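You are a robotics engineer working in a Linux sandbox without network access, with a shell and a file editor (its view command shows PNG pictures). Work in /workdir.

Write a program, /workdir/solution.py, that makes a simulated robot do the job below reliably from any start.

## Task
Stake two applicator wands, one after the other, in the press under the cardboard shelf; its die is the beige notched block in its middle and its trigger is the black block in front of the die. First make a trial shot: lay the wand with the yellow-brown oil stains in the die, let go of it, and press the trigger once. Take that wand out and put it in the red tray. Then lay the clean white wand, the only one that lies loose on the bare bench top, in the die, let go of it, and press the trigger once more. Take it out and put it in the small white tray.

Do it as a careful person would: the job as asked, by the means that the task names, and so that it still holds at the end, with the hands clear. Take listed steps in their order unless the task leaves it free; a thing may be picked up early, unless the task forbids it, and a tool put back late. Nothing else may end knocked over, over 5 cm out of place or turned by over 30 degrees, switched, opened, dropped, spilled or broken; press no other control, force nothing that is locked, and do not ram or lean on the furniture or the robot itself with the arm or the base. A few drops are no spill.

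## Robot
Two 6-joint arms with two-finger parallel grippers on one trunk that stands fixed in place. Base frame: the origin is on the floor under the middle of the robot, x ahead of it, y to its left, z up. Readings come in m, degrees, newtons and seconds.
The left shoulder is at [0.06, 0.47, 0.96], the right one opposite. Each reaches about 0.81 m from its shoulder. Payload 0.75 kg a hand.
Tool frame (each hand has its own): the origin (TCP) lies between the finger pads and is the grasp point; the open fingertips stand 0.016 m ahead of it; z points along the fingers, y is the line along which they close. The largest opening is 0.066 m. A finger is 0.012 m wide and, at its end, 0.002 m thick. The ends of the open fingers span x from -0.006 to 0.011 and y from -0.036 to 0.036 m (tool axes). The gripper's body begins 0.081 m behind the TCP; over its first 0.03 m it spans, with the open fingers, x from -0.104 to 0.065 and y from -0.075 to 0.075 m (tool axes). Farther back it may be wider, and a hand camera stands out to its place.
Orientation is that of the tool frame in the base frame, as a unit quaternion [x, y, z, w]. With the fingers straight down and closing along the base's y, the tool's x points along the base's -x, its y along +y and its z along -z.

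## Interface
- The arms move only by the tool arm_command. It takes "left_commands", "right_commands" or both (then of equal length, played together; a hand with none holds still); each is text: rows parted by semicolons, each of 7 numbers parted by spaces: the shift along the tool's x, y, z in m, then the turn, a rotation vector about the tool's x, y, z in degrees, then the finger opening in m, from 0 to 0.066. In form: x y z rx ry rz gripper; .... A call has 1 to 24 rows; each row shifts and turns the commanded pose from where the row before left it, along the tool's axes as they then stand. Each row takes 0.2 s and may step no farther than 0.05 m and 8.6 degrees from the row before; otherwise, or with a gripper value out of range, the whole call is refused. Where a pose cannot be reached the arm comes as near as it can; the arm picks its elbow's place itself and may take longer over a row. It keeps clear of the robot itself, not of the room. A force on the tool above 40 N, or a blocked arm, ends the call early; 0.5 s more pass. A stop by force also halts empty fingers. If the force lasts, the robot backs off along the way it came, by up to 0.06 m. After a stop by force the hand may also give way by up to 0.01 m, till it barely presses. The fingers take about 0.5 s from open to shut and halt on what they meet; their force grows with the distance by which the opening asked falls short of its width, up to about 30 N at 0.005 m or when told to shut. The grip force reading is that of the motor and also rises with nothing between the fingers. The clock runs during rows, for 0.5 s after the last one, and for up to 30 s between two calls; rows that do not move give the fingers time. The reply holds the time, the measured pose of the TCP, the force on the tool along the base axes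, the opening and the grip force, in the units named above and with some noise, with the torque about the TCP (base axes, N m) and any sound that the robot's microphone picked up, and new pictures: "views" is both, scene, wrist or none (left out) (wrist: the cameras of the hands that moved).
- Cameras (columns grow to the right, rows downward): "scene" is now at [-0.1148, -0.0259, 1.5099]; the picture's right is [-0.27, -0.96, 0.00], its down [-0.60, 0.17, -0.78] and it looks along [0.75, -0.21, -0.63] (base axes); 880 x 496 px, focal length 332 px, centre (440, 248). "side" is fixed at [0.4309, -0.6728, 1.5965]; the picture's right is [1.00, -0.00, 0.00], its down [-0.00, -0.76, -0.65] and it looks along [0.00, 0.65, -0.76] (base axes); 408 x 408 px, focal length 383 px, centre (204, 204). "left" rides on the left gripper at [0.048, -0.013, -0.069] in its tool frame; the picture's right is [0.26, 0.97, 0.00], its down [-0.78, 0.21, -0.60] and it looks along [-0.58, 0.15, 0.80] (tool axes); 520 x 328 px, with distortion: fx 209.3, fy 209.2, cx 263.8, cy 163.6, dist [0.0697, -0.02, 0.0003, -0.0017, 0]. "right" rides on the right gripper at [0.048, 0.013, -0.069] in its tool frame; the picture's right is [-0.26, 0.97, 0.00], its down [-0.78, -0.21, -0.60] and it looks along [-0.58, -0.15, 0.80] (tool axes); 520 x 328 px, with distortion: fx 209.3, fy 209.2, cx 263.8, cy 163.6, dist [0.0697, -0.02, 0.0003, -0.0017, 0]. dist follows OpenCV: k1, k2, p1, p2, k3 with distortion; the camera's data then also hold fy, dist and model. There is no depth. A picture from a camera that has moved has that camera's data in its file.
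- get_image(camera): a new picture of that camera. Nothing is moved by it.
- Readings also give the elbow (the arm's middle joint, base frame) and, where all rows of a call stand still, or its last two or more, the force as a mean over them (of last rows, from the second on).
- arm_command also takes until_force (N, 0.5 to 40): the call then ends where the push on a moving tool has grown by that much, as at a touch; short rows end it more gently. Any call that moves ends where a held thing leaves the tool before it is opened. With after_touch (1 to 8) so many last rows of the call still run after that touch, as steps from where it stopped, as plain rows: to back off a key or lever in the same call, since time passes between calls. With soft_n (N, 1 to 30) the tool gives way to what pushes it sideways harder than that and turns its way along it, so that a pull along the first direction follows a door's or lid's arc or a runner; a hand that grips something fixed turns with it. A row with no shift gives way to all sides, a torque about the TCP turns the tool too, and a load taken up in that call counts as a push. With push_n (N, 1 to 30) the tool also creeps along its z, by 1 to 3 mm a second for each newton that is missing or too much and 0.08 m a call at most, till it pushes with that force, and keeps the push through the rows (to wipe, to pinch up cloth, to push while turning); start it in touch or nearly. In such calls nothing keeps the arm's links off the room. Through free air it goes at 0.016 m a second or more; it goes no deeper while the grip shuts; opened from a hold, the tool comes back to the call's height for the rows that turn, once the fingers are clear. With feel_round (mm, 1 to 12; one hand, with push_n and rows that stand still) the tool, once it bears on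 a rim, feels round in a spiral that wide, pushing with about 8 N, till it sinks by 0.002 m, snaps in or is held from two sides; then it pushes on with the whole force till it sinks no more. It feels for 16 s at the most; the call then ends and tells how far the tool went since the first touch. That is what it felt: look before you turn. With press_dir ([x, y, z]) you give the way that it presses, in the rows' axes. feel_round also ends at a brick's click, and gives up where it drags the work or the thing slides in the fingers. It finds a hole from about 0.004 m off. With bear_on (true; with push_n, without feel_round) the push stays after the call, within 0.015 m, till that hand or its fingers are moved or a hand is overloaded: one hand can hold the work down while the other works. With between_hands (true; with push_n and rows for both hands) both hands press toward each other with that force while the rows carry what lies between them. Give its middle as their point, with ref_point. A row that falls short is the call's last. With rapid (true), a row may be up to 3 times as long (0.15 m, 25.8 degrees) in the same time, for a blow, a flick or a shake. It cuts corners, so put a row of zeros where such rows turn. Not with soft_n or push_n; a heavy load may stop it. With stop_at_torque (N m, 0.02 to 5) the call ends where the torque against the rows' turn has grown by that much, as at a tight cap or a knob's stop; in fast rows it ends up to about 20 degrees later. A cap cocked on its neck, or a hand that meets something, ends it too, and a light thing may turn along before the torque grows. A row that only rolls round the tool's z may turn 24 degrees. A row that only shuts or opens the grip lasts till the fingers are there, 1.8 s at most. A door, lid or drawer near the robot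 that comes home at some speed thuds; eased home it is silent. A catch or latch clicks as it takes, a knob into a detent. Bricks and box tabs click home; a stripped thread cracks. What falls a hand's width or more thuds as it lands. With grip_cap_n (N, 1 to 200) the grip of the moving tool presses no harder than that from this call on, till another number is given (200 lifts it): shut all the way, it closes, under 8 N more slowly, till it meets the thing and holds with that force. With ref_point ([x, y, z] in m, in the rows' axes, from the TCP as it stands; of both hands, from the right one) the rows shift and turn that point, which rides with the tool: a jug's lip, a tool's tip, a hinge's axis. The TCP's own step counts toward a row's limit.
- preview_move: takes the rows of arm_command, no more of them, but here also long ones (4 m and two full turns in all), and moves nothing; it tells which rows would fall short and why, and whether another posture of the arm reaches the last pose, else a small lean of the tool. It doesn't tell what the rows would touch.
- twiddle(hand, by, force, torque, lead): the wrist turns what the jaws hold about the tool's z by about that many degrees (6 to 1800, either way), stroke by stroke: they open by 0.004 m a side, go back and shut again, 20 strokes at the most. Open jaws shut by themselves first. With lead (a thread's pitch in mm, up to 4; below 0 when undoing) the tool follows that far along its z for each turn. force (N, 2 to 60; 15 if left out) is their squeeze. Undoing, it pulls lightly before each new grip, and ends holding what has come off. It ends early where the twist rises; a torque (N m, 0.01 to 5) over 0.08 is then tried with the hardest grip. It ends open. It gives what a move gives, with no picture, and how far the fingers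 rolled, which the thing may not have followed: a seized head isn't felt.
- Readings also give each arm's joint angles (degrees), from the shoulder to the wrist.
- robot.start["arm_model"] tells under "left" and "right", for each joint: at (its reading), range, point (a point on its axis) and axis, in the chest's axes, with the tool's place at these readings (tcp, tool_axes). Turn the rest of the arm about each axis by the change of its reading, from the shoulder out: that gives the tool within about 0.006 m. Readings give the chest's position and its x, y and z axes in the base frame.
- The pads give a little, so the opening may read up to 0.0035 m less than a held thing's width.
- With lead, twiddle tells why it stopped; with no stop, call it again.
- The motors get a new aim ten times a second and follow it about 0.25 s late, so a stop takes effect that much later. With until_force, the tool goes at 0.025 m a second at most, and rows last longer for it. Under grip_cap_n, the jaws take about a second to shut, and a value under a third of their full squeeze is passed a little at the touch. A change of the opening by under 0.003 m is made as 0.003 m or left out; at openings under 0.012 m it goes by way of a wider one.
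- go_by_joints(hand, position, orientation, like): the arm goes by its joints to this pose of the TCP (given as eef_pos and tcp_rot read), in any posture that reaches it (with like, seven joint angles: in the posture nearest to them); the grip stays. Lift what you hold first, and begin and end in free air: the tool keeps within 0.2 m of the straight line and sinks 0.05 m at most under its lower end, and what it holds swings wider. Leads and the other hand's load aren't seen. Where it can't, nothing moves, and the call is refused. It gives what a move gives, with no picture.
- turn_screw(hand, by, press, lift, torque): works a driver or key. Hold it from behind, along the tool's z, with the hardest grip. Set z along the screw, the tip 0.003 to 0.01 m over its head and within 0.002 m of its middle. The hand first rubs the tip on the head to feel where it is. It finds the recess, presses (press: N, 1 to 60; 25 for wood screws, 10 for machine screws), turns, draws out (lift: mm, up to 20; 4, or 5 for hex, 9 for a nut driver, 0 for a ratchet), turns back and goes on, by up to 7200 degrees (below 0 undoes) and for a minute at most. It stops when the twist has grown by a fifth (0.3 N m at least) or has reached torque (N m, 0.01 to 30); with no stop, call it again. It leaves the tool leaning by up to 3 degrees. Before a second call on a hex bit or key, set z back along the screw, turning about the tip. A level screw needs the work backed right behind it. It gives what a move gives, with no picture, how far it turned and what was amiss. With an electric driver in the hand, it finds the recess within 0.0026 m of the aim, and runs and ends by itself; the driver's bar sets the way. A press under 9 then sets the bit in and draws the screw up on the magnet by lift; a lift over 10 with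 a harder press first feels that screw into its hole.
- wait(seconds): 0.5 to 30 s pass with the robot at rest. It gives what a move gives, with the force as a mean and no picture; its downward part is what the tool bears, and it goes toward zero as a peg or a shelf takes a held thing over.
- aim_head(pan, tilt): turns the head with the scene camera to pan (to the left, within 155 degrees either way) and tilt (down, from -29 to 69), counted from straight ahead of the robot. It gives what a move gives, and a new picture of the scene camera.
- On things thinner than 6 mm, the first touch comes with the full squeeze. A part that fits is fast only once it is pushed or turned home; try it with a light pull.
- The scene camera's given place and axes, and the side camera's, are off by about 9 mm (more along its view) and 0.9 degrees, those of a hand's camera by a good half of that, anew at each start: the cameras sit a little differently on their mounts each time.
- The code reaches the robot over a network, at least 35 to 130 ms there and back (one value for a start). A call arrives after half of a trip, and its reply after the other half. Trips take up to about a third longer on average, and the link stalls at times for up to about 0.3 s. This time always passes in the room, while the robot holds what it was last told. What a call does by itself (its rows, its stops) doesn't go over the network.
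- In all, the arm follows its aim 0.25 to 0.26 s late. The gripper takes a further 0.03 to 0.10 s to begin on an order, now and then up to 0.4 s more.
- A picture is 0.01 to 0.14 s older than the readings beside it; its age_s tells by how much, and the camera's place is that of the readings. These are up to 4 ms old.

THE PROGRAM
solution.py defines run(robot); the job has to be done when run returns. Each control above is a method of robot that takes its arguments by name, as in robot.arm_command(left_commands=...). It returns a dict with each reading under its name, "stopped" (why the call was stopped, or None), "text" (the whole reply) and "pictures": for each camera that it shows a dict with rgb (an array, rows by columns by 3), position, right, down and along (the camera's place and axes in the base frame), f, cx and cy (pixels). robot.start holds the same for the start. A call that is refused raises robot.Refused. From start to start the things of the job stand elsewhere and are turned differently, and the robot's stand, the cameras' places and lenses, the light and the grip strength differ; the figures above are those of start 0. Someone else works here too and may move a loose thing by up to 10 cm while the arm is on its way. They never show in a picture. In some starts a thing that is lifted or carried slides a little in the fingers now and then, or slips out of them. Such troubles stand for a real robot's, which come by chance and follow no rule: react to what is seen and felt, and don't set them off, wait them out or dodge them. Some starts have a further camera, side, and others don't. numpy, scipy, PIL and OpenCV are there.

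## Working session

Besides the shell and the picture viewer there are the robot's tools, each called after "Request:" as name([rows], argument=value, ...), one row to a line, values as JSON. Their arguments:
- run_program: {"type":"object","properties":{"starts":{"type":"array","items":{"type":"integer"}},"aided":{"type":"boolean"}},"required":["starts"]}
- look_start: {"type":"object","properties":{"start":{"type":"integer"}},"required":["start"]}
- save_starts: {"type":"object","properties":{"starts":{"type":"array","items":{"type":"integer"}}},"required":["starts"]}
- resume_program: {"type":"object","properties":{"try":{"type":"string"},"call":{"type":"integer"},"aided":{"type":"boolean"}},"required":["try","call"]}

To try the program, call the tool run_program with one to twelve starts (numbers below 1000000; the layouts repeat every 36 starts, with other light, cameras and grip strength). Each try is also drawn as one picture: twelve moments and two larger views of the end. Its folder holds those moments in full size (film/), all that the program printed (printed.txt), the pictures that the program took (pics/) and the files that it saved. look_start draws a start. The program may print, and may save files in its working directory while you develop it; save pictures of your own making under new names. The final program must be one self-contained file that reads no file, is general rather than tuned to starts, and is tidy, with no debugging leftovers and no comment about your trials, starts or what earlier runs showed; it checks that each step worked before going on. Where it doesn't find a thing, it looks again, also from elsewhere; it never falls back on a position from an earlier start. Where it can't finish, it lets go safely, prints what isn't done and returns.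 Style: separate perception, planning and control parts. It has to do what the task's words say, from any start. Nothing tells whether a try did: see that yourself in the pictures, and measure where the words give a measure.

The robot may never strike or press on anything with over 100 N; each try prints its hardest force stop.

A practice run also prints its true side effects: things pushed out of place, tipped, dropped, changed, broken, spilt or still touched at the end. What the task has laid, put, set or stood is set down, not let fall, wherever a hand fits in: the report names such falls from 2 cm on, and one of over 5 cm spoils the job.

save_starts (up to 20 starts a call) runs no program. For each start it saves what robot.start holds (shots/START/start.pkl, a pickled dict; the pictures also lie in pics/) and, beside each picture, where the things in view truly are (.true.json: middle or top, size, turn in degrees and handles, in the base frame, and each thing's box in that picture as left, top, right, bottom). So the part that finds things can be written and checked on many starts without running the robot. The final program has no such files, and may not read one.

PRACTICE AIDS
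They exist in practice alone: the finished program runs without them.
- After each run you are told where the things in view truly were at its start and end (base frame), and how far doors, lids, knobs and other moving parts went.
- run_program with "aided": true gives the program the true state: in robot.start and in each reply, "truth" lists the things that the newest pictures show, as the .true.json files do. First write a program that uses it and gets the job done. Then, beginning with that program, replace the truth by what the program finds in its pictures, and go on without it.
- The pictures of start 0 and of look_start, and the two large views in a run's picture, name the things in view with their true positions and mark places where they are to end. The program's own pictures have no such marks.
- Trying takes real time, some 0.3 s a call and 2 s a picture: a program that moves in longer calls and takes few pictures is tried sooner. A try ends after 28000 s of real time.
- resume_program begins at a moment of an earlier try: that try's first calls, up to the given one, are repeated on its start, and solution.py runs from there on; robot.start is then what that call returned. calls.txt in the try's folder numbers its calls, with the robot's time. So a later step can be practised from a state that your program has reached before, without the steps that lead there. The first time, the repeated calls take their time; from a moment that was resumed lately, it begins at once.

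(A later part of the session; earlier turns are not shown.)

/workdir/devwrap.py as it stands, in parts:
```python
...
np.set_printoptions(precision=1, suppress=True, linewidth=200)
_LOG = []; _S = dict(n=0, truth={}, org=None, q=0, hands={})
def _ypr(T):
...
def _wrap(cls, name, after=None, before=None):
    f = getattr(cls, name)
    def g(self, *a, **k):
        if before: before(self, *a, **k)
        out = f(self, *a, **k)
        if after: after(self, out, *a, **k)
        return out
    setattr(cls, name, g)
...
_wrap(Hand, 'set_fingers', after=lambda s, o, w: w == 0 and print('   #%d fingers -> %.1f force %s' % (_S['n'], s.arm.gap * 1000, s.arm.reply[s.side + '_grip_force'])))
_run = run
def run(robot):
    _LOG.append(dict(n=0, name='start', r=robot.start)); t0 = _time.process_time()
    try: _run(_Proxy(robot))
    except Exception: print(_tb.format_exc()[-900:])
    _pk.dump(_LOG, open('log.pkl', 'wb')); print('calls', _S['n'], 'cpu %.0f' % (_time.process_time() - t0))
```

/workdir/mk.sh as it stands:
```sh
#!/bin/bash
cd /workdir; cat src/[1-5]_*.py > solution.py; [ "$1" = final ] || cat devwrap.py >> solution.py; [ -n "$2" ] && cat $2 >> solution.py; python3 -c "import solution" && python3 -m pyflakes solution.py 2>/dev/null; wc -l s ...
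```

```bash
cd /workdir && cut -c1-170 runs/017_start1/printed.txt | head -150
```

```text
== right find_press #2
   #6 wide press q0.70
   #7 travel(1) ([-40.  -0. 125.] y-0 p35 r6) err [1.3 0.9 3.8] rot 0.3 e71
   #8 press q0.70 tool ([-38.9   0.6 128.5] y0 p35 r6)
   #9 travel(1) ([-30. -50. 105.] y-0 p35 r6) err [ 1.9 -0.2 -1.7] rot 0.3 e82
   #10 press q0.69 tool ([-28.1 -50.2 103.5] y0 p35 r6)
== right find_tray #10
   #11 travel(1) ([  40. -390.  200.] y-15 p38 r0) err [-2.3  0.9 -0.7] rot 0.8 e103
   #12 tray q0.50 ([ 168.4 -436.2   -0.7] h-8.6 d-0.1)
== right find_wand #12
   #13 travel(1) ([ -40. -310.  130.] y-5 p35 r0) err [3.  0.3 3.6] rot 0.8 e119
   #14 lying q0.65 ([ -15.6 -285.4    8.5] h-91.4 d0.5) true [ -20 -304    9] err [ 4.   2.1 -0.6] tilt 90 intool [-58.7 -24.2 114.6]
   stained True [0.15, 0.02]
== right take_loose #14
   #15 travel(1) ([ -55.4 -279.1   80.2] y-91 p10 r0) err [-1.   2.5  2.1] rot 0.3 e94
   #16 lying q0.65 ([ -17.7 -287.     9.7] h-90.4 d4.7) true [ -20 -304    9] err [ 2.2  0.5 -0.7] tilt 90 intool [ -3.5 -40.5  70.2]
   #17 travel(1) ([ -15.4 -280.1   65.2] y-91 p10 r0) err [-2.4  2.3  1.2] rot 0.4 e85
   #18 lying q0.57 ([ -17.8 -287.     9.6] h-90.8 d4.4) true [ -20 -304    9] err [ 2.   0.5 -0.6] tilt 90 intool [-0.2  0.2 58.1]
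   #19 slide(1) ([ -17.7 -283.    44.8] y-91 p4 r0) err [0.4 2.6 2.9] rot 0.6 e89
   #20 lying q0.68 ([ -17.5 -287.    10. ] h-89.6 d6.3) true [ -20 -304    9] err [ 2.6  0.6 -0.8] tilt 90 intool [ 4.1  1.1 39.9]
   #22 sink(2) ([ -17.6 -283.    31.7] y-90 p4 r0) err [ 1.4 -1.2  0.3] rot 0.2 e89
   #23 lying q0.55 ([ -17.5 -287.    10. ] h-89.6 d6.3) true [ -20 -304    9] err [ 2.6  0.6 -0.8] tilt 90 intool [ 1.8  1.4 22.5]
   #26 sink(3) ([ -17.5 -283.    21.7] y-90 p4 r0) err [0.4 0.3 0.8] rot 0.2 e89
   #27 lying q0.55 ([ -17.5 -286.9   10. ] h-89.7 d6.3) true [ -20 -304    9] err [ 2.6  0.7 -0.7] tilt 90 intool [ 3.4  0.3 12.3]
   #28 fingers -> 17.0 force 12.1
   #29 slide(1) ([ -16.9 -283.1   66.6] y-90 p4 r0) err [-1.9  0.4 -2.2] rot 0.5 e88
   #30 held q0.67 ([ -18.  -286.4   52.6] h-89.1 d6.6) true [ -20 -304   52] err [ 2.2  1.3 -1.3] tilt 90 intool [ 2.9 -0.6 12.2]
== right put_down #30
   #31 travel(1) ([ -20.  -285.5   68. ] y-1 p10 r-0) err [-0.1  3.   1.2] rot 0.5 e98
   #32 slide(1) ([ -20.  -285.5   38. ] y-1 p10 r-0) err [2.6 3.2 4.5] rot 0.6 e98
   #34 sink(2) ([ -20.  -285.5   23. ] y-1 p10 r-0) err [-1.  -1.2 -0.4] rot 0.8 e99
== right release #34
   #36 slide(1) ([ -21.1 -286.5   67.5] y-1 p9 r-0) err [-1.3  0.8 -1.4] rot 0.7 e98
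== right take_loose #37
   #38 travel(1) ([ -24.6 -246.3   78. ] y-0 p35 r0) err [-4.5  1.4  2.7] rot 0.7 e113
   #39 lying q0.68 ([ -15.6 -286.1    9.7] h-1.5 d6.4) true [   1 -286    8] err [-0.3 -0.5 -0.1] tilt 96 intool [-27.6  40.3  64.7]
   #40 travel(1) ([ -24.7 -286.3   63. ] y-0 p35 r0) err [-0.3  1.7  1.7] rot 0.4 e117
   #41 lying q0.60 ([ -15.8 -285.7    9.8] h-1.6 d6.8) true [   1 -286    8] err [-0.5 -0.2 -0.1] tilt 96 intool [-24.9   1.2  50.1]
   #42 slide(1) ([ -23.4 -285.5   43. ] y-2 p29 r0) err [1.4 1.  3.5] rot 0.6 e113
   #43 lying q0.65 ([ -15.9 -285.7   10.1] h-1.9 d6.3) true [   1 -286    8] err [-0.5 -0.2  0.3] tilt 96 intool [-12.7   1.2  34.3]
   #45 sink(2) ([ -23.4 -285.4   30.1] y-2 p29 r-0) err [-0.6  0.9 -0.1] rot 0.5 e112
   #46 lying q0.68 ([ -15.9 -285.7   10.1] h-1.9 d6.3) true [   1 -286    8] err [-0.5 -0.2  0.3] tilt 96 intool [-2.3  0.8 21.4]
   #48 sink(2) ([ -23.4 -285.4   20.1] y-2 p29 r-0) err [-0.7  0.3 -0.1] rot 0.7 e113
   #49 lying q0.58 ([ -16.  -285.8   10.1] h-1.8 d6.3) true [   1 -286    8] err [-0.6 -0.3  0.3] tilt 96 intool [ 2.4  0.7 12.2]
   #50 fingers -> 17.4 force 12.5
   #51 slide(1) ([ -23.1 -285.4   64.2] y-2 p28 r0) err [-1.1  2.2 -0.3] rot 0.4 e112
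   #52 held q0.69 ([ -15.9 -283.6   55.5] h-2.1 d6.9) true [   1 -284   53] err [-0.5 -0.2  0.5] tilt 95 intool [ 2.2  0.3 12.1]
== right lay_in_die #52
   #53 travel(1) ([-26.6   0.3 102.8] y0 p33 r0) err [-2.4 -3.  -0.5] rot 0.6 e64
   #54 held q0.44 FAIL ([-20.3  -3.   93.8] h-0.0 d2.0) true [-5 -3 94] err [ 1.2  0.  -0.7] tilt 90 intool [ 2.2  0.3 12.1]
   #54 held q0.64 ([-19.8  -3.2  94.1] h-0.3 d-3.3) true [-5 -3 94] err [ 1.7 -0.3  1.1] tilt 90 intool [ 2.8  0.6 12.1]
   #54 press q0.62 tool ([-29.3  -3.  101.9] y0 p33 r-1)
   #55 slide(1) ([-26.3   0.6  82.3] y0 p28 r0) err [-0.9 -0.4  1.4] rot 0.2 e60
   #56 held q0.48 ([-18.6   0.1  74.3] h-0.0 d1.8) true [-3  1 73] err [ 0.9 -1.   0.8] tilt 95 intool [ 2.7  0.6 12.1]
   #56 press q0.66 tool ([-27.    0.7  83.6] y1 p28 r-0)
   #58 sink(2) ([-26.2   0.5  68.3] y1 p28 r0) err [0.5 0.7 0.8] rot 0.2 e60
   #59 held q0.66 ([-17.5   1.1  59.6] h-0.2 d1.9) true [-2  1 58] err [1. 0. 1.] tilt 95 intool [ 2.8  0.2 12.1]
   #59 press q0.65 tool ([-25.6   1.1  69. ] y0 p28 r0)
   #63 sink(4) ([-26.3   0.1  58.3] y1 p28 r0) err [ 1.3 -0.5  0.5] rot 0.6 e60
   #64 held q0.60 ([-17.2  -0.3  49.2] h-0.7 d2.0) true [-2  0 48] err [ 1.3 -0.5  0.6] tilt 95 intool [ 2.8  0.1 12.1]
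   #64 press q0.66 tool ([-25.1  -0.1  58.7] y0 p28 r-0)
   #66 held q0.51 ([-16.7   0.3  47.9] h-0.3 d1.9) true [-1  0 47] err [0.8 0.2 0.4] tilt 93 intool [ 2.6  0.  12. ]
   #66 press q0.65 tool ([-24.8   0.5  57.2] y1 p28 r-0)
   #68 held q0.66 ([-14.2   0.7  47.3] h-0.5 d1.7) true [ 2  1 47] err [ 0.3 -0.5 -0.2] tilt 92 intool [ 2.6  0.1 12. ]
   #68 press q0.68 tool ([-21.9   0.7  56.8] y1 p28 r0)
== right release #68
   #70 slide(1) ([-21.9   0.1 101.8] y1 p28 r0) err [-0.6 -1.1 -7.7] rot 1.1 e58
   #72 press q0.67 tool ([-22.6  -0.7  95.6] y1 p27 r-1)
   #72 lying q0.75 ([-14.2   1.1  45.9] h-0.7 d0.1) true [ 2  1 46] err [ 0.3 -0.1 -0.1] tilt 90 intool [-15.5  -2.3  48. ]
== right press_trigger #72
   #73 travel(1) ([-17.8 -25.   96.2] y-0 p30 r4) err [ 1.1  0.6 -4.2] rot 0.5 e69
   #74 press q0.66 tool ([-16.3 -24.6  92.4] y-0 p30 r4)
   #75 slide(1) ([-17.8 -25.   73.2] y-0 p30 r4) err [1.7 1.4 2.1] rot 0.2 e70
   #76 press q0.64 tool ([-15.7 -23.9  75.1] y0 p30 r4)
   #78 sink(2) ([-17.8 -25.   56.2] y-0 p30 r4) err [-0.7 -0.4 -0.5] rot 0.6 e70
   #84 !! None heard: click
== right get_clear #84
   #85 slide(1) ([-19.1 -28.5  94.4] y-0 p30 r4) err [ 0.  -1.3 -5.6] rot 0.7 e70
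== right over_die #86
   #87 travel(1) ([-22.8   0.  100. ] y-0 p35 r0) err [ 0.9 -0.5  1.3] rot 0.4 e63
   #88 press q0.69 tool ([-21.9  -1.  101.5] y0 p35 r-0)
   #88 lying q0.71 ([-14.    0.9  46. ] h-0.5 d0.1) true [ 2  0 46] err [ 0.5  0.7 -0.1] tilt 90 intool [-25.3  -2.   50.1]
== right take_from_die #88
   #89 slide(1) ([-22.5   1.   78. ] y-1 p35 r-0) err [ 1.4 -0.7  2.1] rot 0.4 e63
   #90 press q0.62 tool ([-21.1   1.9  79.9] y-0 p35 r-0)
   #90 lying q0.78 ([-14.    0.8  46. ] h-0.4 d0.1) true [ 2  0 46] err [ 0.5  0.7 -0. ] tilt 90 intool [-13.6   1.   31.8]
   #92 sink(2) ([-22.5   0.8  65.1] y-0 p35 r-0) err [-1.6 -1.  -1.9] rot 1.1 e63
   #93 press q0.66 tool ([-24.   -0.   63.5] y-1 p34 r-1)
   #93 lying q0.72 ([-14.    0.7  46. ] h-0.4 d0.1) true [ 2  0 46] err [ 0.5  0.6 -0.1] tilt 90 intool [-1.5 -1.1 20.1]
   #95 sink(2) ([-22.5   0.8  55. ] y-0 p35 r-0) err [-0.7  0.4 -1.2] rot 0.6 e63
   #96 press q0.65 tool ([-23.1   1.1  53.5] y-0 p34 r-1)
   #96 lying q0.69 ([-14.    0.7  45.9] h-0.3 d0.1) true [ 2  0 46] err [ 0.5  0.6 -0.1] tilt 90 intool [ 3.2  0.3 11.4]
   #97 fingers -> 17.4 force 12.2
   #98 slide(1) ([-22.4   0.3  98.2] y-1 p35 r-1) err [-2.  -0.1 -5.9] rot 0.8 e62
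   #99 held q0.61 ([-15.4   0.2  85.2] h-0.2 d0.6) true [ 0  0 85] err [ 1.1  0.2 -0. ] tilt 90 intool [ 3.1 -0.1 11.3]
== right lay_in_tray #99
== right find_tray #99
   #100 travel(1) ([  40. -390.  200.] y-15 p38 r0) err [-1.3  2.6 -0.6] rot 0.6 e103
   #101 held q0.79 ([  47.8 -389.8  192.7] h-14.6 d-2.9) true [  64 -392  192] err [-0.2 -2.   1.6] tilt 87 intool [ 3.2  0.1 11.3]
   #101 tray q0.29 FAIL ([ 262.2 -256.9    0. ] h84.0 d0.0)
   #101 tray q0.53 ([ 163.4 -437.4    0.4] h-8.8 d-0.0)
   #102 travel(1) ([ 139.7 -433.3   67. ] y-9 p35 r-2) err [-1.4  4.6 -0.8] rot 0.9 e84
   #103 held q0.66 ([ 147.8 -430.2   59.6] h-8.7 d0.3) true [ 165 -429   59] err [-0.9 -3.7  0.5] tilt 90 intool [ 3.2 -0.1 11.3]
   #103 tray q0.91 ([ 171.5 -441.     0.1] h-9.0 d-0.0)
   #104 slide(1) ([ 147.7 -436.9   37. ] y-9 p35 r-2) err [-1.1  5.  -0.3] rot 1.0 e81
   #108 sink(4) ([ 147.7 -436.9   22. ] y-9 p35 r-2) err [-0.6 -0.  -0.9] rot 0.7 e81
== right release #108
   #110 slide(1) ([ 148.  -436.    66.6] y-9 p34 r-2) err [-2.8  3.  -7.9] rot 1.3 e81
== right lies_in_tray #111
   #112 lying q0.93 ([ 157.1 -439.2   11.7] h-8.9 d-1.2) true [ 174 -438   13] err [-0.6 -3.7 -1. ] tilt 90 intool [-17.7   3.8  48.7]
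   #113 travel(1) ([-150. -300.  250.] y-10 p20 r-0) err [0.6 0.5 5.4] rot 1.4 e113
== left find_press #113
   #117 wide press q0.77
   #118 travel(1) ([-40.   0. 125.] y-0 p35 r-6) err [1.3 0.4 0.9] rot 0.4 e44
   #119 press q0.68 tool ([-39.5   2.  124.6] y0 p35 r-6)
   #120 travel(1) ([-30.  50. 105.] y-0 p35 r-6) err [ 0.2 -0.6 -2. ] rot 0.3 e60
   #121 press q0.71 tool ([-30.   49.9 102.5] y-0 p35 r-6)
== left find_tray #121
   #122 travel(1) ([ 40. 390. 200.] y15 p38 r0) err [ 0.6 -1.8  4. ] rot 0.6 e96
   #123 tray q1.00 ([113.  377.8   0.2] h0.2 d0.0)
== left find_wand #123
   #124 travel(1) ([-40. 310. 130.] y5 p35 r0) err [ 1.7 -2.2  4.3] rot 0.7 e109
   #125 lying q0.93 ([ 26.4 312.4   8.6] h-160.6 d0.4) true [ 10 309   9] err [ 0.8 -2.1 -0.5] tilt 90 intool [-22.8  -1.4 141.4]
   stained False [0.0, -0.04]
== left take_loose #125
   #126 travel(1) ([  5.5 347.5  78.7] y19 p30 r0) err [-2.3  0.4  0.9] rot 0.6 e101
   #127 lying q0.93 ([ 25.5 312.4   9.4] h-160.6 d-0.1) true [ 10 309   9] err [-0.1 -2.1  0.4] tilt 90 intool [-27.1  40.4  65.9]
   #128 travel(1) ([ 18.8 309.8  63.7] y19 p30 r0) err [-1.4 -1.5  2.4] rot 0.4 e93
   #129 lying q0.95 ([ 25.6 312.4   9.2] h-160.9 d-1.0) true [ 10 309   9] err [-0.  -2.   0.5] tilt 90 intool [-21.5  -2.9  54.6]
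   #130 slide(1) ([ 18.  309.8  41.7] y19 p30 r0) err [-0.5 -1.9  3.5] rot 0.7 e93
   #131 lying q0.96 ([ 25.3 312.8   9.1] h-160.8 d-0.0) true [ 10 309   9] err [-0.3 -1.7  0.1] tilt 90 intool [-9. -2. 34.]
   #133 sink(2) ([ 17.7 310.1  28.8] y19 p30 r0) err [-0.2  0.9 -0.2] rot 0.2 e93
   #134 lying q0.78 ([ 25.3 312.9   9.1] h-160.8 d-0.1) true [ 10 309   9] err [-0.3 -1.5  0.1] tilt 90 intool [-2.7  0.7 20.4]
   #136 sink(2) ([ 17.7 310.3  18.8] y19 p30 r0) err [ 0.8 -0.5  0.7] rot 0.5 e93
   #137 lying q0.66 ([ 25.3 312.9   9.1] h-160.9 d-0.1) true [ 10 309   9] err [-0.3 -1.5  0.1] tilt 90 intool [ 1.  -0.2 12.1]
   #138 fingers -> 17.4 force 12.3
   #139 slide(1) ([ 19.  311.3  63.2] y19 p30 r-0) err [-0.6 -1.1  1.9] rot 0.3 e93
   #140 held q0.70 ([ 25.1 313.3  55.3] h-160.5 d0.0) true [  9 309  55] err [ 0.5 -1.2  0.2] tilt 90 intool [ 1.  -0.4 12.1]
== left put_down #140
   #142 travel(2) ([-22.7 317.2  71.3] y-151 p10 r2) err [ 0.4 -1.8  3.3] rot 0.9 e81
   #143 slide(1) ([-22.7 317.2  41.3] y-151 p10 r2) err [ 0.5 -0.8  1.6] rot 0.5 e81
   #146 sink(3) ([-22.7 317.2  26.3] y-151 p10 r2) err [-1.4  0.2 -1.8] rot 0.4 e82
== left release #146
   #148 slide(1) ([-24.9 318.5  68.7] y-151 p10 r1) err [-0.2 -1.  -0.4] rot 0.4 e81
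== left take_loose #149
   #151 travel(2) ([-54.  345.5  78. ] y30 p35 r0) err [-0.1 -1.3  3.2] rot 0.7 e110
   #152 lying q0.79 ([-24.1 321.9   9.4] h32.4 d5.5) true [-10 333   8] err [-0.3 -2.3 -0.2] tilt 96 intool [-28.2  34.1  67.1]
   #153 travel(1) ([-33.9 310.9  63. ] y30 p35 r0) err [ 0.4 -0.3  1.6] rot 0.8 e101
   #154 lying q0.77 ([-24.6 322.3   9.4] h32.4 d5.8) true [-10 333   8] err [-0.7 -1.9 -0.2] tilt 96 intool [-20.4  -5.6  53. ]
   #155 slide(1) ([-31.  318.3  43. ] y32 p29 r0) err [-0.7 -1.2  2.8] rot 0.6 e99
```

View /workdir/runs/017_start1/film.png

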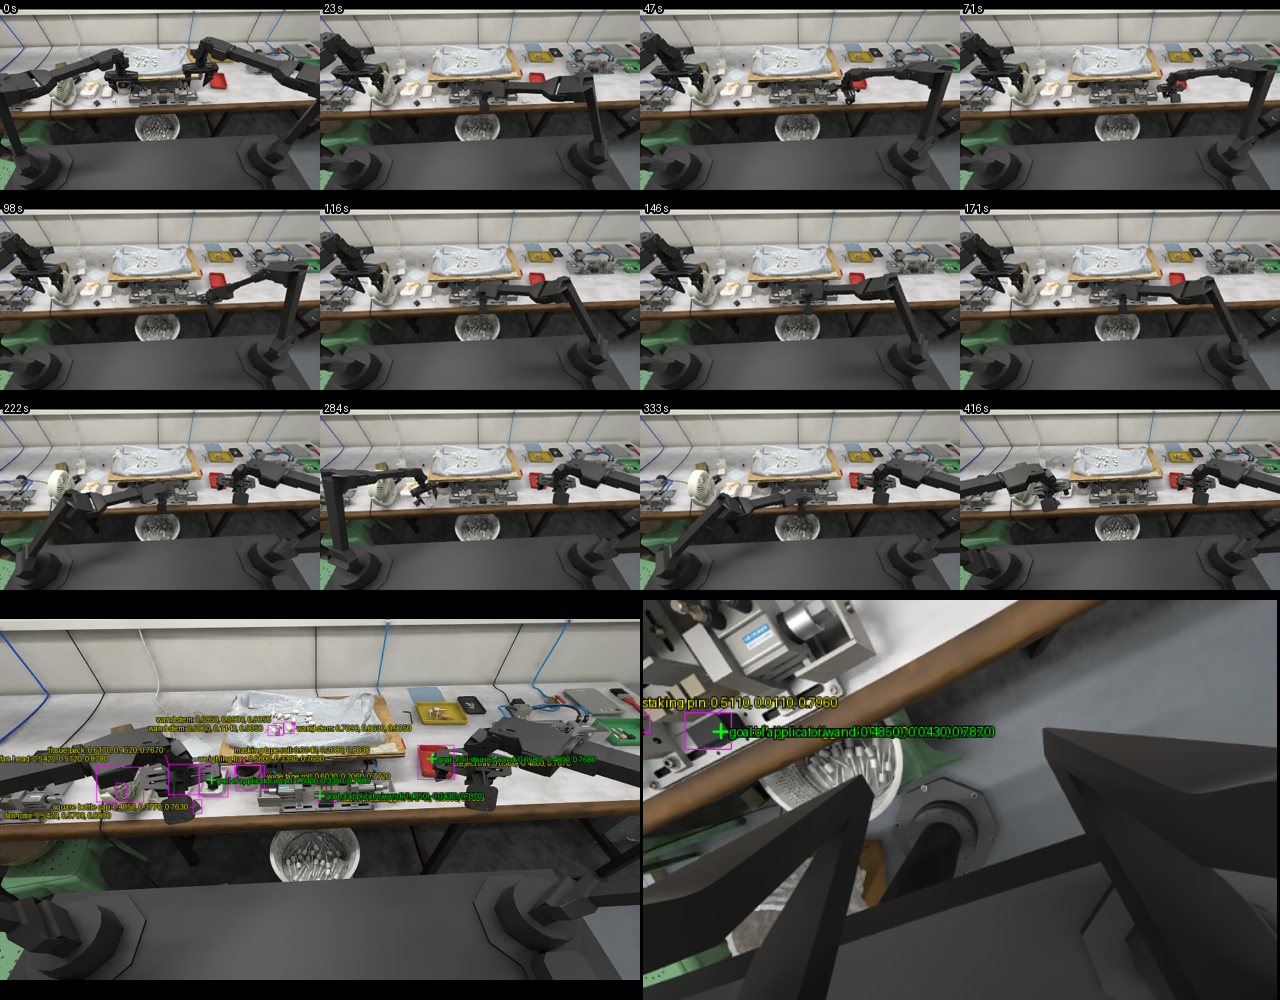

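```bash
cd /workdir && python3 - <<'E'
s=open('devwrap.py').read()
s=s.replace("_LOG = [];", """import builtins as _b
_TR = []; _SUM = []
def print(*a):
    m = ' '.join(map(str, a)); _TR.append(m)
    if not m.startswith(('   ', '==')) or ('!!' in m and 'heard: click' not in m): _SUM.append(m.strip()[:200])
_LOG = [];""")
s=s.replace("_run = run\n", """def _note(tag):
    def f(s, o, *a, **k):
        side = _S.get('cur') or s.side
        t = _S['truth'].get('oil-stained wand' if side == 'right' else 'applicator wand')
        if t and _S['org'] is not None: _SUM.append('%s#%d %s t%s%s' % (tag, _S['n'], ((np.array(t['centre']) - _S['org']) * 1000).round().astype(int), t.get('tilt'), '' if t['n'] == _S['n'] else '(old)'))
        else: _SUM.append('%s#%d' % (tag, _S['n']))
    return f
_wrap(Staking, 'carry_out', before=lambda s: _S.__setitem__('cur', s.hand.side))
_wrap(Hand, 'see_in_die', after=_note('die'))
_wrap(Hand, 'lies_in_tray', after=_note('tray'))
_wrap(Hand, 'press_trigger', after=lambda s, o: _SUM.append('click=%s' % o))
_run = run
""")
s=s.replace("print('calls', _S['n'], 'cpu %.0f' % (_time.process_time() - t0))", "print('calls', _S['n'], 'cpu %.0f' % (_time.process_time() - t0))\n    open('trace.txt', 'w').write('\\n'.join(_TR) + '\\n'); _b.print(' | '.join(_SUM))")
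open('devwrap.py','w').write(s)
E
./mk.sh; ls runs/017_start1; du -sh runs; df -h . | tail -1
```

```text
1451 solution.py
calls.txt
film
film.png
log.pkl
pics
printed.txt
solution.py
361M	runs
/dev/vda        252G  2.3G   79G   3% /
```

Request:
run_program(starts=[4,11,0,2,3,5], aided=true)

```text
start 4: the program ran to its end; ended at 622 s after 318 calls; force stops 0; side effects: bag wand was pushed out of place; bag wand was pushed out of place; bag wand was pushed out of place; bag wand was pushed out of place; bag wand was pushed out of place; bag wand was pushed out of place; picture: runs/018_start4/film.png
truly, at the start (base frame, m): oil-stained wand middle [0.465, -0.247, 0.759], turned 0.0 degrees; middle press die top [0.485, 0.057, 0.787], turned -90.0 degrees; middle press trigger middle [0.474, 0.045, 0.785], slid to -0.0 (shut 0.0, open 0.003); reject tray middle [0.584, -0.36, 0.767], turned -56.0 degrees; applicator wand middle [0.494, 0.366, 0.759], turned -71.0 degrees; weighing tray middle [0.622, 0.421, 0.76], turned 180.0 degrees; staking pin middle [0.511, -0.022, 0.796], slid to -0.0 (shut 0.0, open 0.006); staking pin middle [0.511, 0.111, 0.796], slid to -0.0 (shut 0.0, open 0.006); flocked tip middle [0.461, 0.355, 0.759], turned -71.0 degrees; wand stem middle [0.696, 0.102, 0.905], turned 146.0 degrees; wand stem middle [0.696, 0.219, 0.905], turned 128.0 degrees; wand stem middle [0.708, 0.17, 0.905], turned 118.0 degrees; masking tape roll middle [0.604, 0.308, 0.803], turned -20.0 degrees; wand stem middle [0.721, 0.101, 0.905], turned 178.0 degrees; wand stem middle [0.694, 0.195, 0.905], turned -72.0 degrees; wide tape roll middle [0.603, 0.306, 0.772], turned -70.0 degrees
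truly, at the end (base frame, m): oil-stained wand middle [0.584, -0.367, 0.763], turned 54.0 degrees; middle press die top [0.485, 0.057, 0.787], turned -90.0 degrees; middle press trigger middle [0.474, 0.045, 0.785], slid to -0.0 (shut 0.0, open 0.003); reject tray middle [0.584, -0.36, 0.767], turned -56.0 degrees; applicator wand middle [0.616, 0.432, 0.763], turned 87.0 degrees; weighing tray middle [0.622, 0.421, 0.76], turned 179.0 degrees; square bottle cap middle [0.485, 0.477, 0.763], turned -42.0 degrees; wand stem middle [0.607, 0.265, 0.905], turned -149.0 degrees; wand stem middle [0.611, 0.235, 0.905], turned -122.0 degrees; masking tape roll middle [0.604, 0.308, 0.803], turned -20.0 degrees; wide tape roll middle [0.603, 0.306, 0.772], turned -70.0 degrees; wand stem middle [0.637, 0.184, 0.905], turned -37.0 degrees; wand stem middle [0.64, 0.169, 0.905], turned -37.0 degrees; wand stem middle [0.603, 0.113, 0.904], turned -14.0 degrees; wand stem middle [0.658, 0.177, 0.905], turned 165.0 degrees; wand stem middle [0.664, 0.208, 0.905], turned -113.0 degrees
truly, parts that move: middle press trigger slides from 0 (shut) to 3 (open) mm: -0 at the start, -0 to 2.4 on the way, -0 at the end; staking pin slides from 0 (shut) to 6 (open) mm: -0 at the start, -0 to 6 on the way, -0 at the end; fan head turns from 0 (shut) to 45 (open) degrees: -0 at the start, -0 to -0 on the way, -0 at the end; fan rotor turns from 0 (shut) to 360 (open) degrees: 0 at the start, 0 to 0 on the way, 0 at the end; middle press air lever turns from 90 (shut) to 0 (open) degrees: 0 at the start, 0 to 0 on the way, 0 at the end; fan switch slides from 0 (shut) to 12 (open) mm: 0 at the start, 0 to 0 on the way, 0 at the end; stapler arm turns from 0 (shut) to 9 (open) degrees: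 -0 at the start, -0 to -0 on the way, -0 at the end
oil-stained wand: the wand was not found | die#88 [ 2  0 46] t90 | click=True | die#103 [ 2  0 46] t90 | tray#126 [  99 -424   13] t90 | die#200 [ 2  0 46] t90 | click=True | die#217 [ 2  0 46] t90 | clean wand: the left hand has no way to get into the white tray | die#243 [ 39 383  14] t79 | clean wand: the left hand has no way to get into the white tray | die#275 [ 40 384  14] t79 | tray#309 [131 375  13] t90 | giving up: the left hand has no way to pass | both wands are staked and in their trays | calls 318 cpu 116

start 11: the program ran to its end; ended at 363 s after 193 calls; force stops 0; side effects: none; picture: runs/018_start11/film.png
truly, at the start (base frame, m): oil-stained wand middle [0.515, -0.397, 0.759], turned 0.0 degrees; middle press die top [0.535, -0.093, 0.787], turned -90.0 degrees; middle press trigger middle [0.524, -0.105, 0.785], slid to -0.0 (shut 0.0, open 0.003); reject tray middle [0.612, -0.439, 0.767], turned 84.0 degrees; applicator wand middle [0.545, 0.216, 0.759], turned -71.0 degrees; weighing tray middle [0.65, 0.285, 0.76], turned 0.0 degrees; staking pin middle [0.561, -0.172, 0.796], slid to -0.0 (shut 0.0, open 0.006); staking pin middle [0.561, -0.039, 0.796], slid to -0.0 (shut 0.0, open 0.006)
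truly, at the end (base frame, m): oil-stained wand middle [0.623, -0.442, 0.762], turned 172.0 degrees; middle press die top [0.535, -0.093, 0.787], turned -90.0 degrees; middle press trigger middle [0.524, -0.105, 0.785], slid to -0.0 (shut 0.0, open 0.003); reject tray middle [0.612, -0.439, 0.767], turned 84.0 degrees; applicator wand middle [0.535, -0.085, 0.801], turned -63.0 degrees; weighing tray middle [0.65, 0.285, 0.76], turned 0.0 degrees; masking tape roll middle [0.654, 0.158, 0.803], turned -20.0 degrees; wide tape roll middle [0.653, 0.156, 0.772], turned -70.0 degrees; square bottle cap middle [0.535, 0.327, 0.763], turned -42.0 degrees; staking pin middle [0.561, -0.039, 0.796], slid to -0.0 (shut 0.0, open 0.006); flocked tip middle [0.569, -0.088, 0.807], turned -63.0 degrees; wand stem middle [0.746, 0.069, 0.905], turned 128.0 degrees; wand stem middle [0.744, 0.045, 0.905], turned -72.0 degrees; wand stem middle [0.758, 0.019, 0.905], turned 118.0 degrees; tissue pack middle [0.667, 0.402, 0.767], turned -8.0 degrees; wand stem middle [0.746, -0.048, 0.905], turned 146.0 degrees
truly, parts that move: middle press trigger slides from 0 (shut) to 3 (open) mm: -0 at the start, -0 to 2.7 on the way, -0 at the end; staking pin slides from 0 (shut) to 6 (open) mm: -0 at the start, -0 to 4.9 on the way, -0 at the end; fan head turns from 0 (shut) to 45 (open) degrees: -0 at the start, -0 to -0 on the way, -0 at the end; fan rotor turns from 0 (shut) to 360 (open) degrees: 0 at the start, 0 to 0 on the way, 0 at the end; middle press air lever turns from 90 (shut) to 0 (open) degrees: 0 at the start, 0 to 0 on the way, 0 at the end; fan switch slides from 0 (shut) to 12 (open) mm: 0 at the start, 0 to 0 on the way, 0 at the end
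die#72 [ 0 -1 46] t90 | click=True | die#86 [-1  0 46] t90 | tray#110 [  88 -349   12] t96 | die#187 [ 0  8 51] t79 | try: _run(_Proxy(robot))
         ~~~~^^^^^^^^^^^^^^^
  File "solution.py", line 1359, in run
    staking.carry_out()
    ~~~~~~~~~~~~~~~~~^^
  File "solution.py", line 1406, in g
    out = f(self, *a | calls 193 cpu 55

start 0: the program ran to its end; ended at 436 s after 233 calls; force stops 0; side effects: none; picture: runs/018_start0/film.png
truly, at the start (base frame, m): oil-stained wand middle [0.465, -0.347, 0.759], turned 0.0 degrees; middle press die top [0.485, -0.043, 0.787], turned -90.0 degrees; middle press trigger middle [0.474, -0.055, 0.785], slid to -0.0 (shut 0.0, open 0.003); reject tray middle [0.594, -0.346, 0.767], turned 159.0 degrees; applicator wand middle [0.495, 0.266, 0.759], turned -71.0 degrees; weighing tray middle [0.6, 0.335, 0.76], turned 0.0 degrees; flocked tip middle [0.461, 0.255, 0.759], turned -71.0 degrees; staking pin middle [0.511, -0.122, 0.796], slid to -0.0 (shut 0.0, open 0.006); masking tape roll middle [0.604, 0.208, 0.803], turned -20.0 degrees; wand stem middle [0.696, 0.119, 0.905], turned 128.0 degrees; wide tape roll middle [0.603, 0.206, 0.772], turned -70.0 degrees; wand stem middle [0.708, 0.069, 0.905], turned 118.0 degrees; square bottle cap middle [0.485, 0.377, 0.763], turned -42.0 degrees; wand stem middle [0.694, 0.095, 0.905], turned -72.0 degrees; wand stem middle [0.696, 0.002, 0.905], turned 146.0 degrees; wand stem middle [0.721, 0.001, 0.905], turned 178.0 degrees
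truly, at the end (base frame, m): oil-stained wand middle [0.604, -0.356, 0.763], turned -38.0 degrees; middle press die top [0.485, -0.043, 0.787], turned -90.0 degrees; middle press trigger middle [0.474, -0.055, 0.785], slid to -0.0 (shut 0.0, open 0.003); reject tray middle [0.594, -0.346, 0.767], turned 159.0 degrees; applicator wand middle [0.491, 0.352, 0.759], turned 147.0 degrees; weighing tray middle [0.6, 0.335, 0.76], turned 0.0 degrees; square bottle cap middle [0.483, 0.378, 0.763], turned -38.0 degrees; flocked tip middle [0.51, 0.381, 0.759], turned 147.0 degrees; masking tape roll middle [0.604, 0.208, 0.803], turned -20.0 degrees; wide tape roll middle [0.603, 0.206, 0.772], turned -70.0 degrees; staking pin middle [0.511, 0.011, 0.796], slid to -0.0 (shut 0.0, open 0.006); wand stem middle [0.696, 0.119, 0.905], turned 128.0 degrees; fan head middle [0.542, 0.572, 0.878], turned to -0.0 degrees (shut 0.0, open 45.0); fan rotor middle [0.542, 0.578, 0.88], turned to 0.0 degrees (shut 0.0, open 360.0); tissue pack middle [0.617, 0.452, 0.767], turned -8.0 degrees; wand stem middle [0.694, 0.095, 0.905], turned -72.0 degrees
truly, parts that move: middle press trigger slides from 0 (shut) to 3 (open) mm: -0 at the start, -0 to 3 on the way, -0 at the end; staking pin slides from 0 (shut) to 6 (open) mm: -0 at the start, -0 to 4.9 on the way, -0 at the end; fan head turns from 0 (shut) to 45 (open) degrees: -0 at the start, -0 to -0 on the way, -0 at the end; fan rotor turns from 0 (shut) to 360 (open) degrees: 0 at the start, 0 to 0 on the way, 0 at the end; middle press air lever turns from 90 (shut) to 0 (open) degrees: 0 at the start, 0 to 0 on the way, 0 at the end; fan switch slides from 0 (shut) to 12 (open) mm: 0 at the start, 0 to 0 on the way,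 0 at the end; stapler arm turns from 0 (shut) to 9 (open) degrees: -0 at the start, -0 to -0 on the way, -0 at the end
die#71 [ 2  0 46] t90 | click=True | die#89 [ 2  0 46] t90 | tray#114 [ 119 -313   13] t90 | die#190 [ 2  0 46] t90 | click=True | die#208 [ 1  1 46] t90 | tray#232 [  6 395   9] t90 | both wands are staked and in their trays | calls 233 cpu 69

start 2: the program ran to its end; ended at 484 s after 271 calls; force stops 0; side effects: none; picture: runs/018_start2/film.png
truly, at the start (base frame, m): oil-stained wand middle [0.515, -0.347, 0.759], turned 0.0 degrees; middle press die top [0.535, -0.043, 0.787], turned -90.0 degrees; middle press trigger middle [0.524, -0.055, 0.785], slid to -0.0 (shut 0.0, open 0.003); reject tray middle [0.647, -0.484, 0.767], turned 63.0 degrees; applicator wand middle [0.545, 0.266, 0.759], turned -71.0 degrees; weighing tray middle [0.65, 0.335, 0.76], turned 0.0 degrees; staking pin middle [0.561, -0.122, 0.796], slid to -0.0 (shut 0.0, open 0.006); staking pin middle [0.561, 0.011, 0.796], slid to -0.0 (shut 0.0, open 0.006); flocked tip middle [0.511, 0.255, 0.759], turned -71.0 degrees
truly, at the end (base frame, m): oil-stained wand middle [0.659, -0.489, 0.762], turned 161.0 degrees; middle press die top [0.535, -0.043, 0.787], turned -90.0 degrees; middle press trigger middle [0.524, -0.055, 0.785], slid to -0.0 (shut 0.0, open 0.003); reject tray middle [0.647, -0.484, 0.767], turned 63.0 degrees; applicator wand middle [0.638, 0.348, 0.763], turned -89.0 degrees; weighing tray middle [0.65, 0.335, 0.76], turned 0.0 degrees; square bottle cap middle [0.535, 0.377, 0.763], turned -42.0 degrees; masking tape roll middle [0.654, 0.208, 0.803], turned -20.0 degrees; wide tape roll middle [0.653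, 0.206, 0.772], turned -70.0 degrees; staking pin middle [0.561, 0.011, 0.796], slid to -0.0 (shut 0.0, open 0.006); flocked tip middle [0.673, 0.348, 0.763], turned -88.0 degrees; fan head middle [0.592, 0.572, 0.878], turned to -0.0 degrees (shut 0.0, open 45.0); wand stem middle [0.746, 0.119, 0.905], turned 128.0 degrees; fan rotor middle [0.592, 0.578, 0.88], turned to 0.0 degrees (shut 0.0, open 360.0); tissue pack middle [0.667, 0.452, 0.767], turned -8.0 degrees; wand stem middle [0.744, 0.095, 0.905], turned -72.0 degrees
truly, parts that move: middle press trigger slides from 0 (shut) to 3 (open) mm: -0 at the start, -0 to 3 on the way, -0 at the end; staking pin slides from 0 (shut) to 6 (open) mm: -0 at the start, -0 to 4.9 on the way, -0 at the end; fan head turns from 0 (shut) to 45 (open) degrees: -0 at the start, -0 to -0 on the way, -0 at the end; fan rotor turns from 0 (shut) to 360 (open) degrees: 0 at the start, 0 to 0 on the way, 0 at the end; middle press air lever turns from 90 (shut) to 0 (open) degrees: 0 at the start, 0 to 0 on the way, 0 at the end; fan switch slides from 0 (shut) to 12 (open) mm: 0 at the start, 0 to 0 on the way, 0 at the end; stapler arm turns from 0 (shut) to 9 (open) degrees: -0 at the start, -0 to -0 on the way, -0 at the end
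die#70 [ 1  0 46] t90 | click=True | die#86 [ 1  0 46] t90 | tray#112 [ 124 -446   12] t96 | die#188 [-2  1 46] t90 | die#220 [ 2  1 46] t90 | click=True | die#237 [ 2  0 46] t90 | tray#270 [103 391  13] t90 | both wands are staked and in their trays | calls 271 cpu 71

start 3: the program ran to its end; ended at 448 s after 237 calls; force stops 0; side effects: none; picture: runs/018_start3/film.png
truly, at the start (base frame, m): oil-stained wand middle [0.515, -0.297, 0.759], turned 0.0 degrees; middle press die top [0.535, 0.007, 0.787], turned -90.0 degrees; middle press trigger middle [0.524, -0.005, 0.785], slid to -0.0 (shut 0.0, open 0.003); reject tray middle [0.656, -0.408, 0.767], turned 82.0 degrees; applicator wand middle [0.544, 0.316, 0.759], turned -71.0 degrees; weighing tray middle [0.65, 0.385, 0.76], turned 0.0 degrees; staking pin middle [0.561, 0.061, 0.796], slid to -0.0 (shut 0.0, open 0.006); flocked tip middle [0.511, 0.305, 0.759], turned -71.0 degrees; masking tape roll middle [0.654, 0.258, 0.803], turned -20.0 degrees; flocked tip middle [0.515, -0.332, 0.759], turned 0.0 degrees; wide tape roll middle [0.653, 0.256, 0.772], turned -70.0 degrees; wand stem middle [0.746, 0.169, 0.905], turned 128.0 degrees; square bottle cap middle [0.535, 0.427, 0.763], turned -42.0 degrees; wand stem middle [0.758, 0.12, 0.905], turned 118.0 degrees; wand stem middle [0.744, 0.145, 0.905], turned -72.0 degrees; wand stem middle [0.746, 0.052, 0.905], turned 146.0 degrees
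truly, at the end (base frame, m): oil-stained wand middle [0.658, -0.406, 0.762], turned 163.0 degrees; middle press die top [0.535, 0.007, 0.787], turned -90.0 degrees; middle press trigger middle [0.524, -0.005, 0.785], slid to -0.0 (shut 0.0, open 0.003); reject tray middle [0.657, -0.408, 0.767], turned 82.0 degrees; applicator wand middle [0.645, 0.373, 0.763], turned 71.0 degrees; weighing tray middle [0.65, 0.385, 0.76], turned 0.0 degrees; square bottle cap middle [0.535, 0.427, 0.763], turned -42.0 degrees; masking tape roll middle [0.654, 0.258, 0.803], turned -20.0 degrees; wide tape roll middle [0.653, 0.256, 0.772], turned -70.0 degrees; staking pin middle [0.561, 0.061, 0.796], slid to -0.0 (shut 0.0, open 0.006); flocked tip middle [0.678, 0.361, 0.763], turned 70.0 degrees; wand stem middle [0.746, 0.169, 0.905], turned 128.0 degrees; fan head middle [0.592, 0.622, 0.878], turned to -0.0 degrees (shut 0.0, open 45.0); fan rotor middle [0.592, 0.628, 0.88], turned to 0.0 degrees (shut 0.0, open 360.0); tissue pack middle [0.667, 0.502, 0.767], turned -8.0 degrees; wand stem middle [0.744, 0.145, 0.905], turned -72.0 degrees
truly, parts that move: middle press trigger slides from 0 (shut) to 3 (open) mm: -0 at the start, -0 to 2 on the way, -0 at the end; staking pin slides from 0 (shut) to 6 (open) mm: -0 at the start, -0 to 4.9 on the way, -0 at the end; fan head turns from 0 (shut) to 45 (open) degrees: -0 at the start, -0 to -0 on the way, -0 at the end; fan rotor turns from 0 (shut) to 360 (open) degrees: 0 at the start, 0 to 0 on the way, 0 at the end; middle press air lever turns from 90 (shut) to 0 (open) degrees: 0 at the start, 0 to 0 on the way, 0 at the end; fan switch slides from 0 (shut) to 12 (open) mm: 0 at the start, 0 to 0 on the way, 0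 at the end
die#75 [ 2 -1 46] t90 | click=True | die#92 [ 2  1 46] t90 | tray#115 [ 123 -413   12] t96 | die#186 [ 2 -1 46] t90 | click=True | die#203 [ 1  0 46] t90 | tray#234 [110 366  13] t90 | both wands are staked and in their trays | calls 237 cpu 62

start 5: the program ran to its end; ended at 611 s after 329 calls; force stops 0; side effects: none; picture: runs/018_start5/film.png
truly, at the start (base frame, m): oil-stained wand middle [0.465, -0.347, 0.759], turned 0.0 degrees; middle press die top [0.485, -0.043, 0.787], turned -90.0 degrees; middle press trigger middle [0.474, -0.055, 0.785], slid to -0.0 (shut 0.0, open 0.003); reject tray middle [0.552, -0.441, 0.767], turned -83.0 degrees; applicator wand middle [0.495, 0.266, 0.759], turned -71.0 degrees; weighing tray middle [0.6, 0.335, 0.76], turned 0.0 degrees; staking pin middle [0.511, -0.122, 0.796], slid to -0.0 (shut 0.0, open 0.006); staking pin middle [0.511, 0.011, 0.796], slid to -0.0 (shut 0.0, open 0.006); flocked tip middle [0.461, 0.255, 0.759], turned -71.0 degrees; wand stem middle [0.696, 0.002, 0.905], turned 146.0 degrees; masking tape roll middle [0.604, 0.208, 0.803], turned -20.0 degrees; wand stem middle [0.696, 0.119, 0.905], turned 128.0 degrees; wand stem middle [0.721, 0.001, 0.905], turned 178.0 degrees; wand stem middle [0.708, 0.069, 0.905], turned 118.0 degrees; wide tape roll middle [0.603, 0.206, 0.772], turned -70.0 degrees; plastic bag middle [0.731, 0.011, 0.912]
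truly, at the end (base frame, m): oil-stained wand middle [0.563, -0.44, 0.763], turned 176.0 degrees; middle press die top [0.485, -0.043, 0.787], turned -90.0 degrees; middle press trigger middle [0.474, -0.055, 0.785], slid to -0.0 (shut 0.0, open 0.003); reject tray middle [0.552, -0.441, 0.767], turned -83.0 degrees; applicator wand middle [0.488, 0.322, 0.758], turned 176.0 degrees; weighing tray middle [0.601, 0.335, 0.76], turned -1.0 degrees; square bottle cap middle [0.485, 0.377, 0.763], turned -42.0 degrees; flocked tip middle [0.502, 0.354, 0.754], turned 174.0 degrees; masking tape roll middle [0.604, 0.208, 0.803], turned -20.0 degrees; wide tape roll middle [0.603, 0.206, 0.772], turned -70.0 degrees; staking pin middle [0.511, 0.011, 0.796], slid to -0.0 (shut 0.0, open 0.006); fan head middle [0.542, 0.572, 0.878], turned to -0.0 degrees (shut 0.0, open 45.0); wand stem middle [0.696, 0.119, 0.905], turned 128.0 degrees; fan rotor middle [0.542, 0.578, 0.88], turned to 0.0 degrees (shut 0.0, open 360.0); tissue pack middle [0.617, 0.452, 0.767], turned -8.0 degrees; wand stem middle [0.694, 0.095, 0.905], turned -72.0 degrees
truly, parts that move: middle press trigger slides from 0 (shut) to 3 (open) mm: -0 at the start, -0 to 2.5 on the way, -0 at the end; staking pin slides from 0 (shut) to 6 (open) mm: -0 at the start, -0 to 4.9 on the way, -0 at the end; fan head turns from 0 (shut) to 45 (open) degrees: -0 at the start, -0 to -0 on the way, -0 at the end; fan rotor turns from 0 (shut) to 360 (open) degrees: 0 at the start, 0 to 0 on the way, 0 at the end; fan switch slides from 0 (shut) to 12 (open) mm: 0 at the start, 0 to 0 on the way, 0 at the end; middle press air lever turns from 90 (shut) to 0 (open) degrees: 0 at the start, 0 to 0 on the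 way, 0 at the end
die#72 [ 2  1 46] t90 | click=True | die#89 [ 2  1 46] t90 | tray#114 [  78 -397   13] t90 | die#186 [ 1  1 46] t90 | click=True | die#204 [ 1  1 46] t90 | clean wand: the left hand has no way to get into the white tray | die#232 [ 36 386  17] t73 | clean wand: the wand is not where it was | die#251 [ 36 386  17] t73 | clean wand: the wand is not where it was | die#261 [ 36 386  17] t73 | clean wand: the white tray was not found | die#297 [ 32 389  16] t75 | tray#328 [  3 365   8] t96 | both wands are staked and in their trays | calls 329 cpu 100
```

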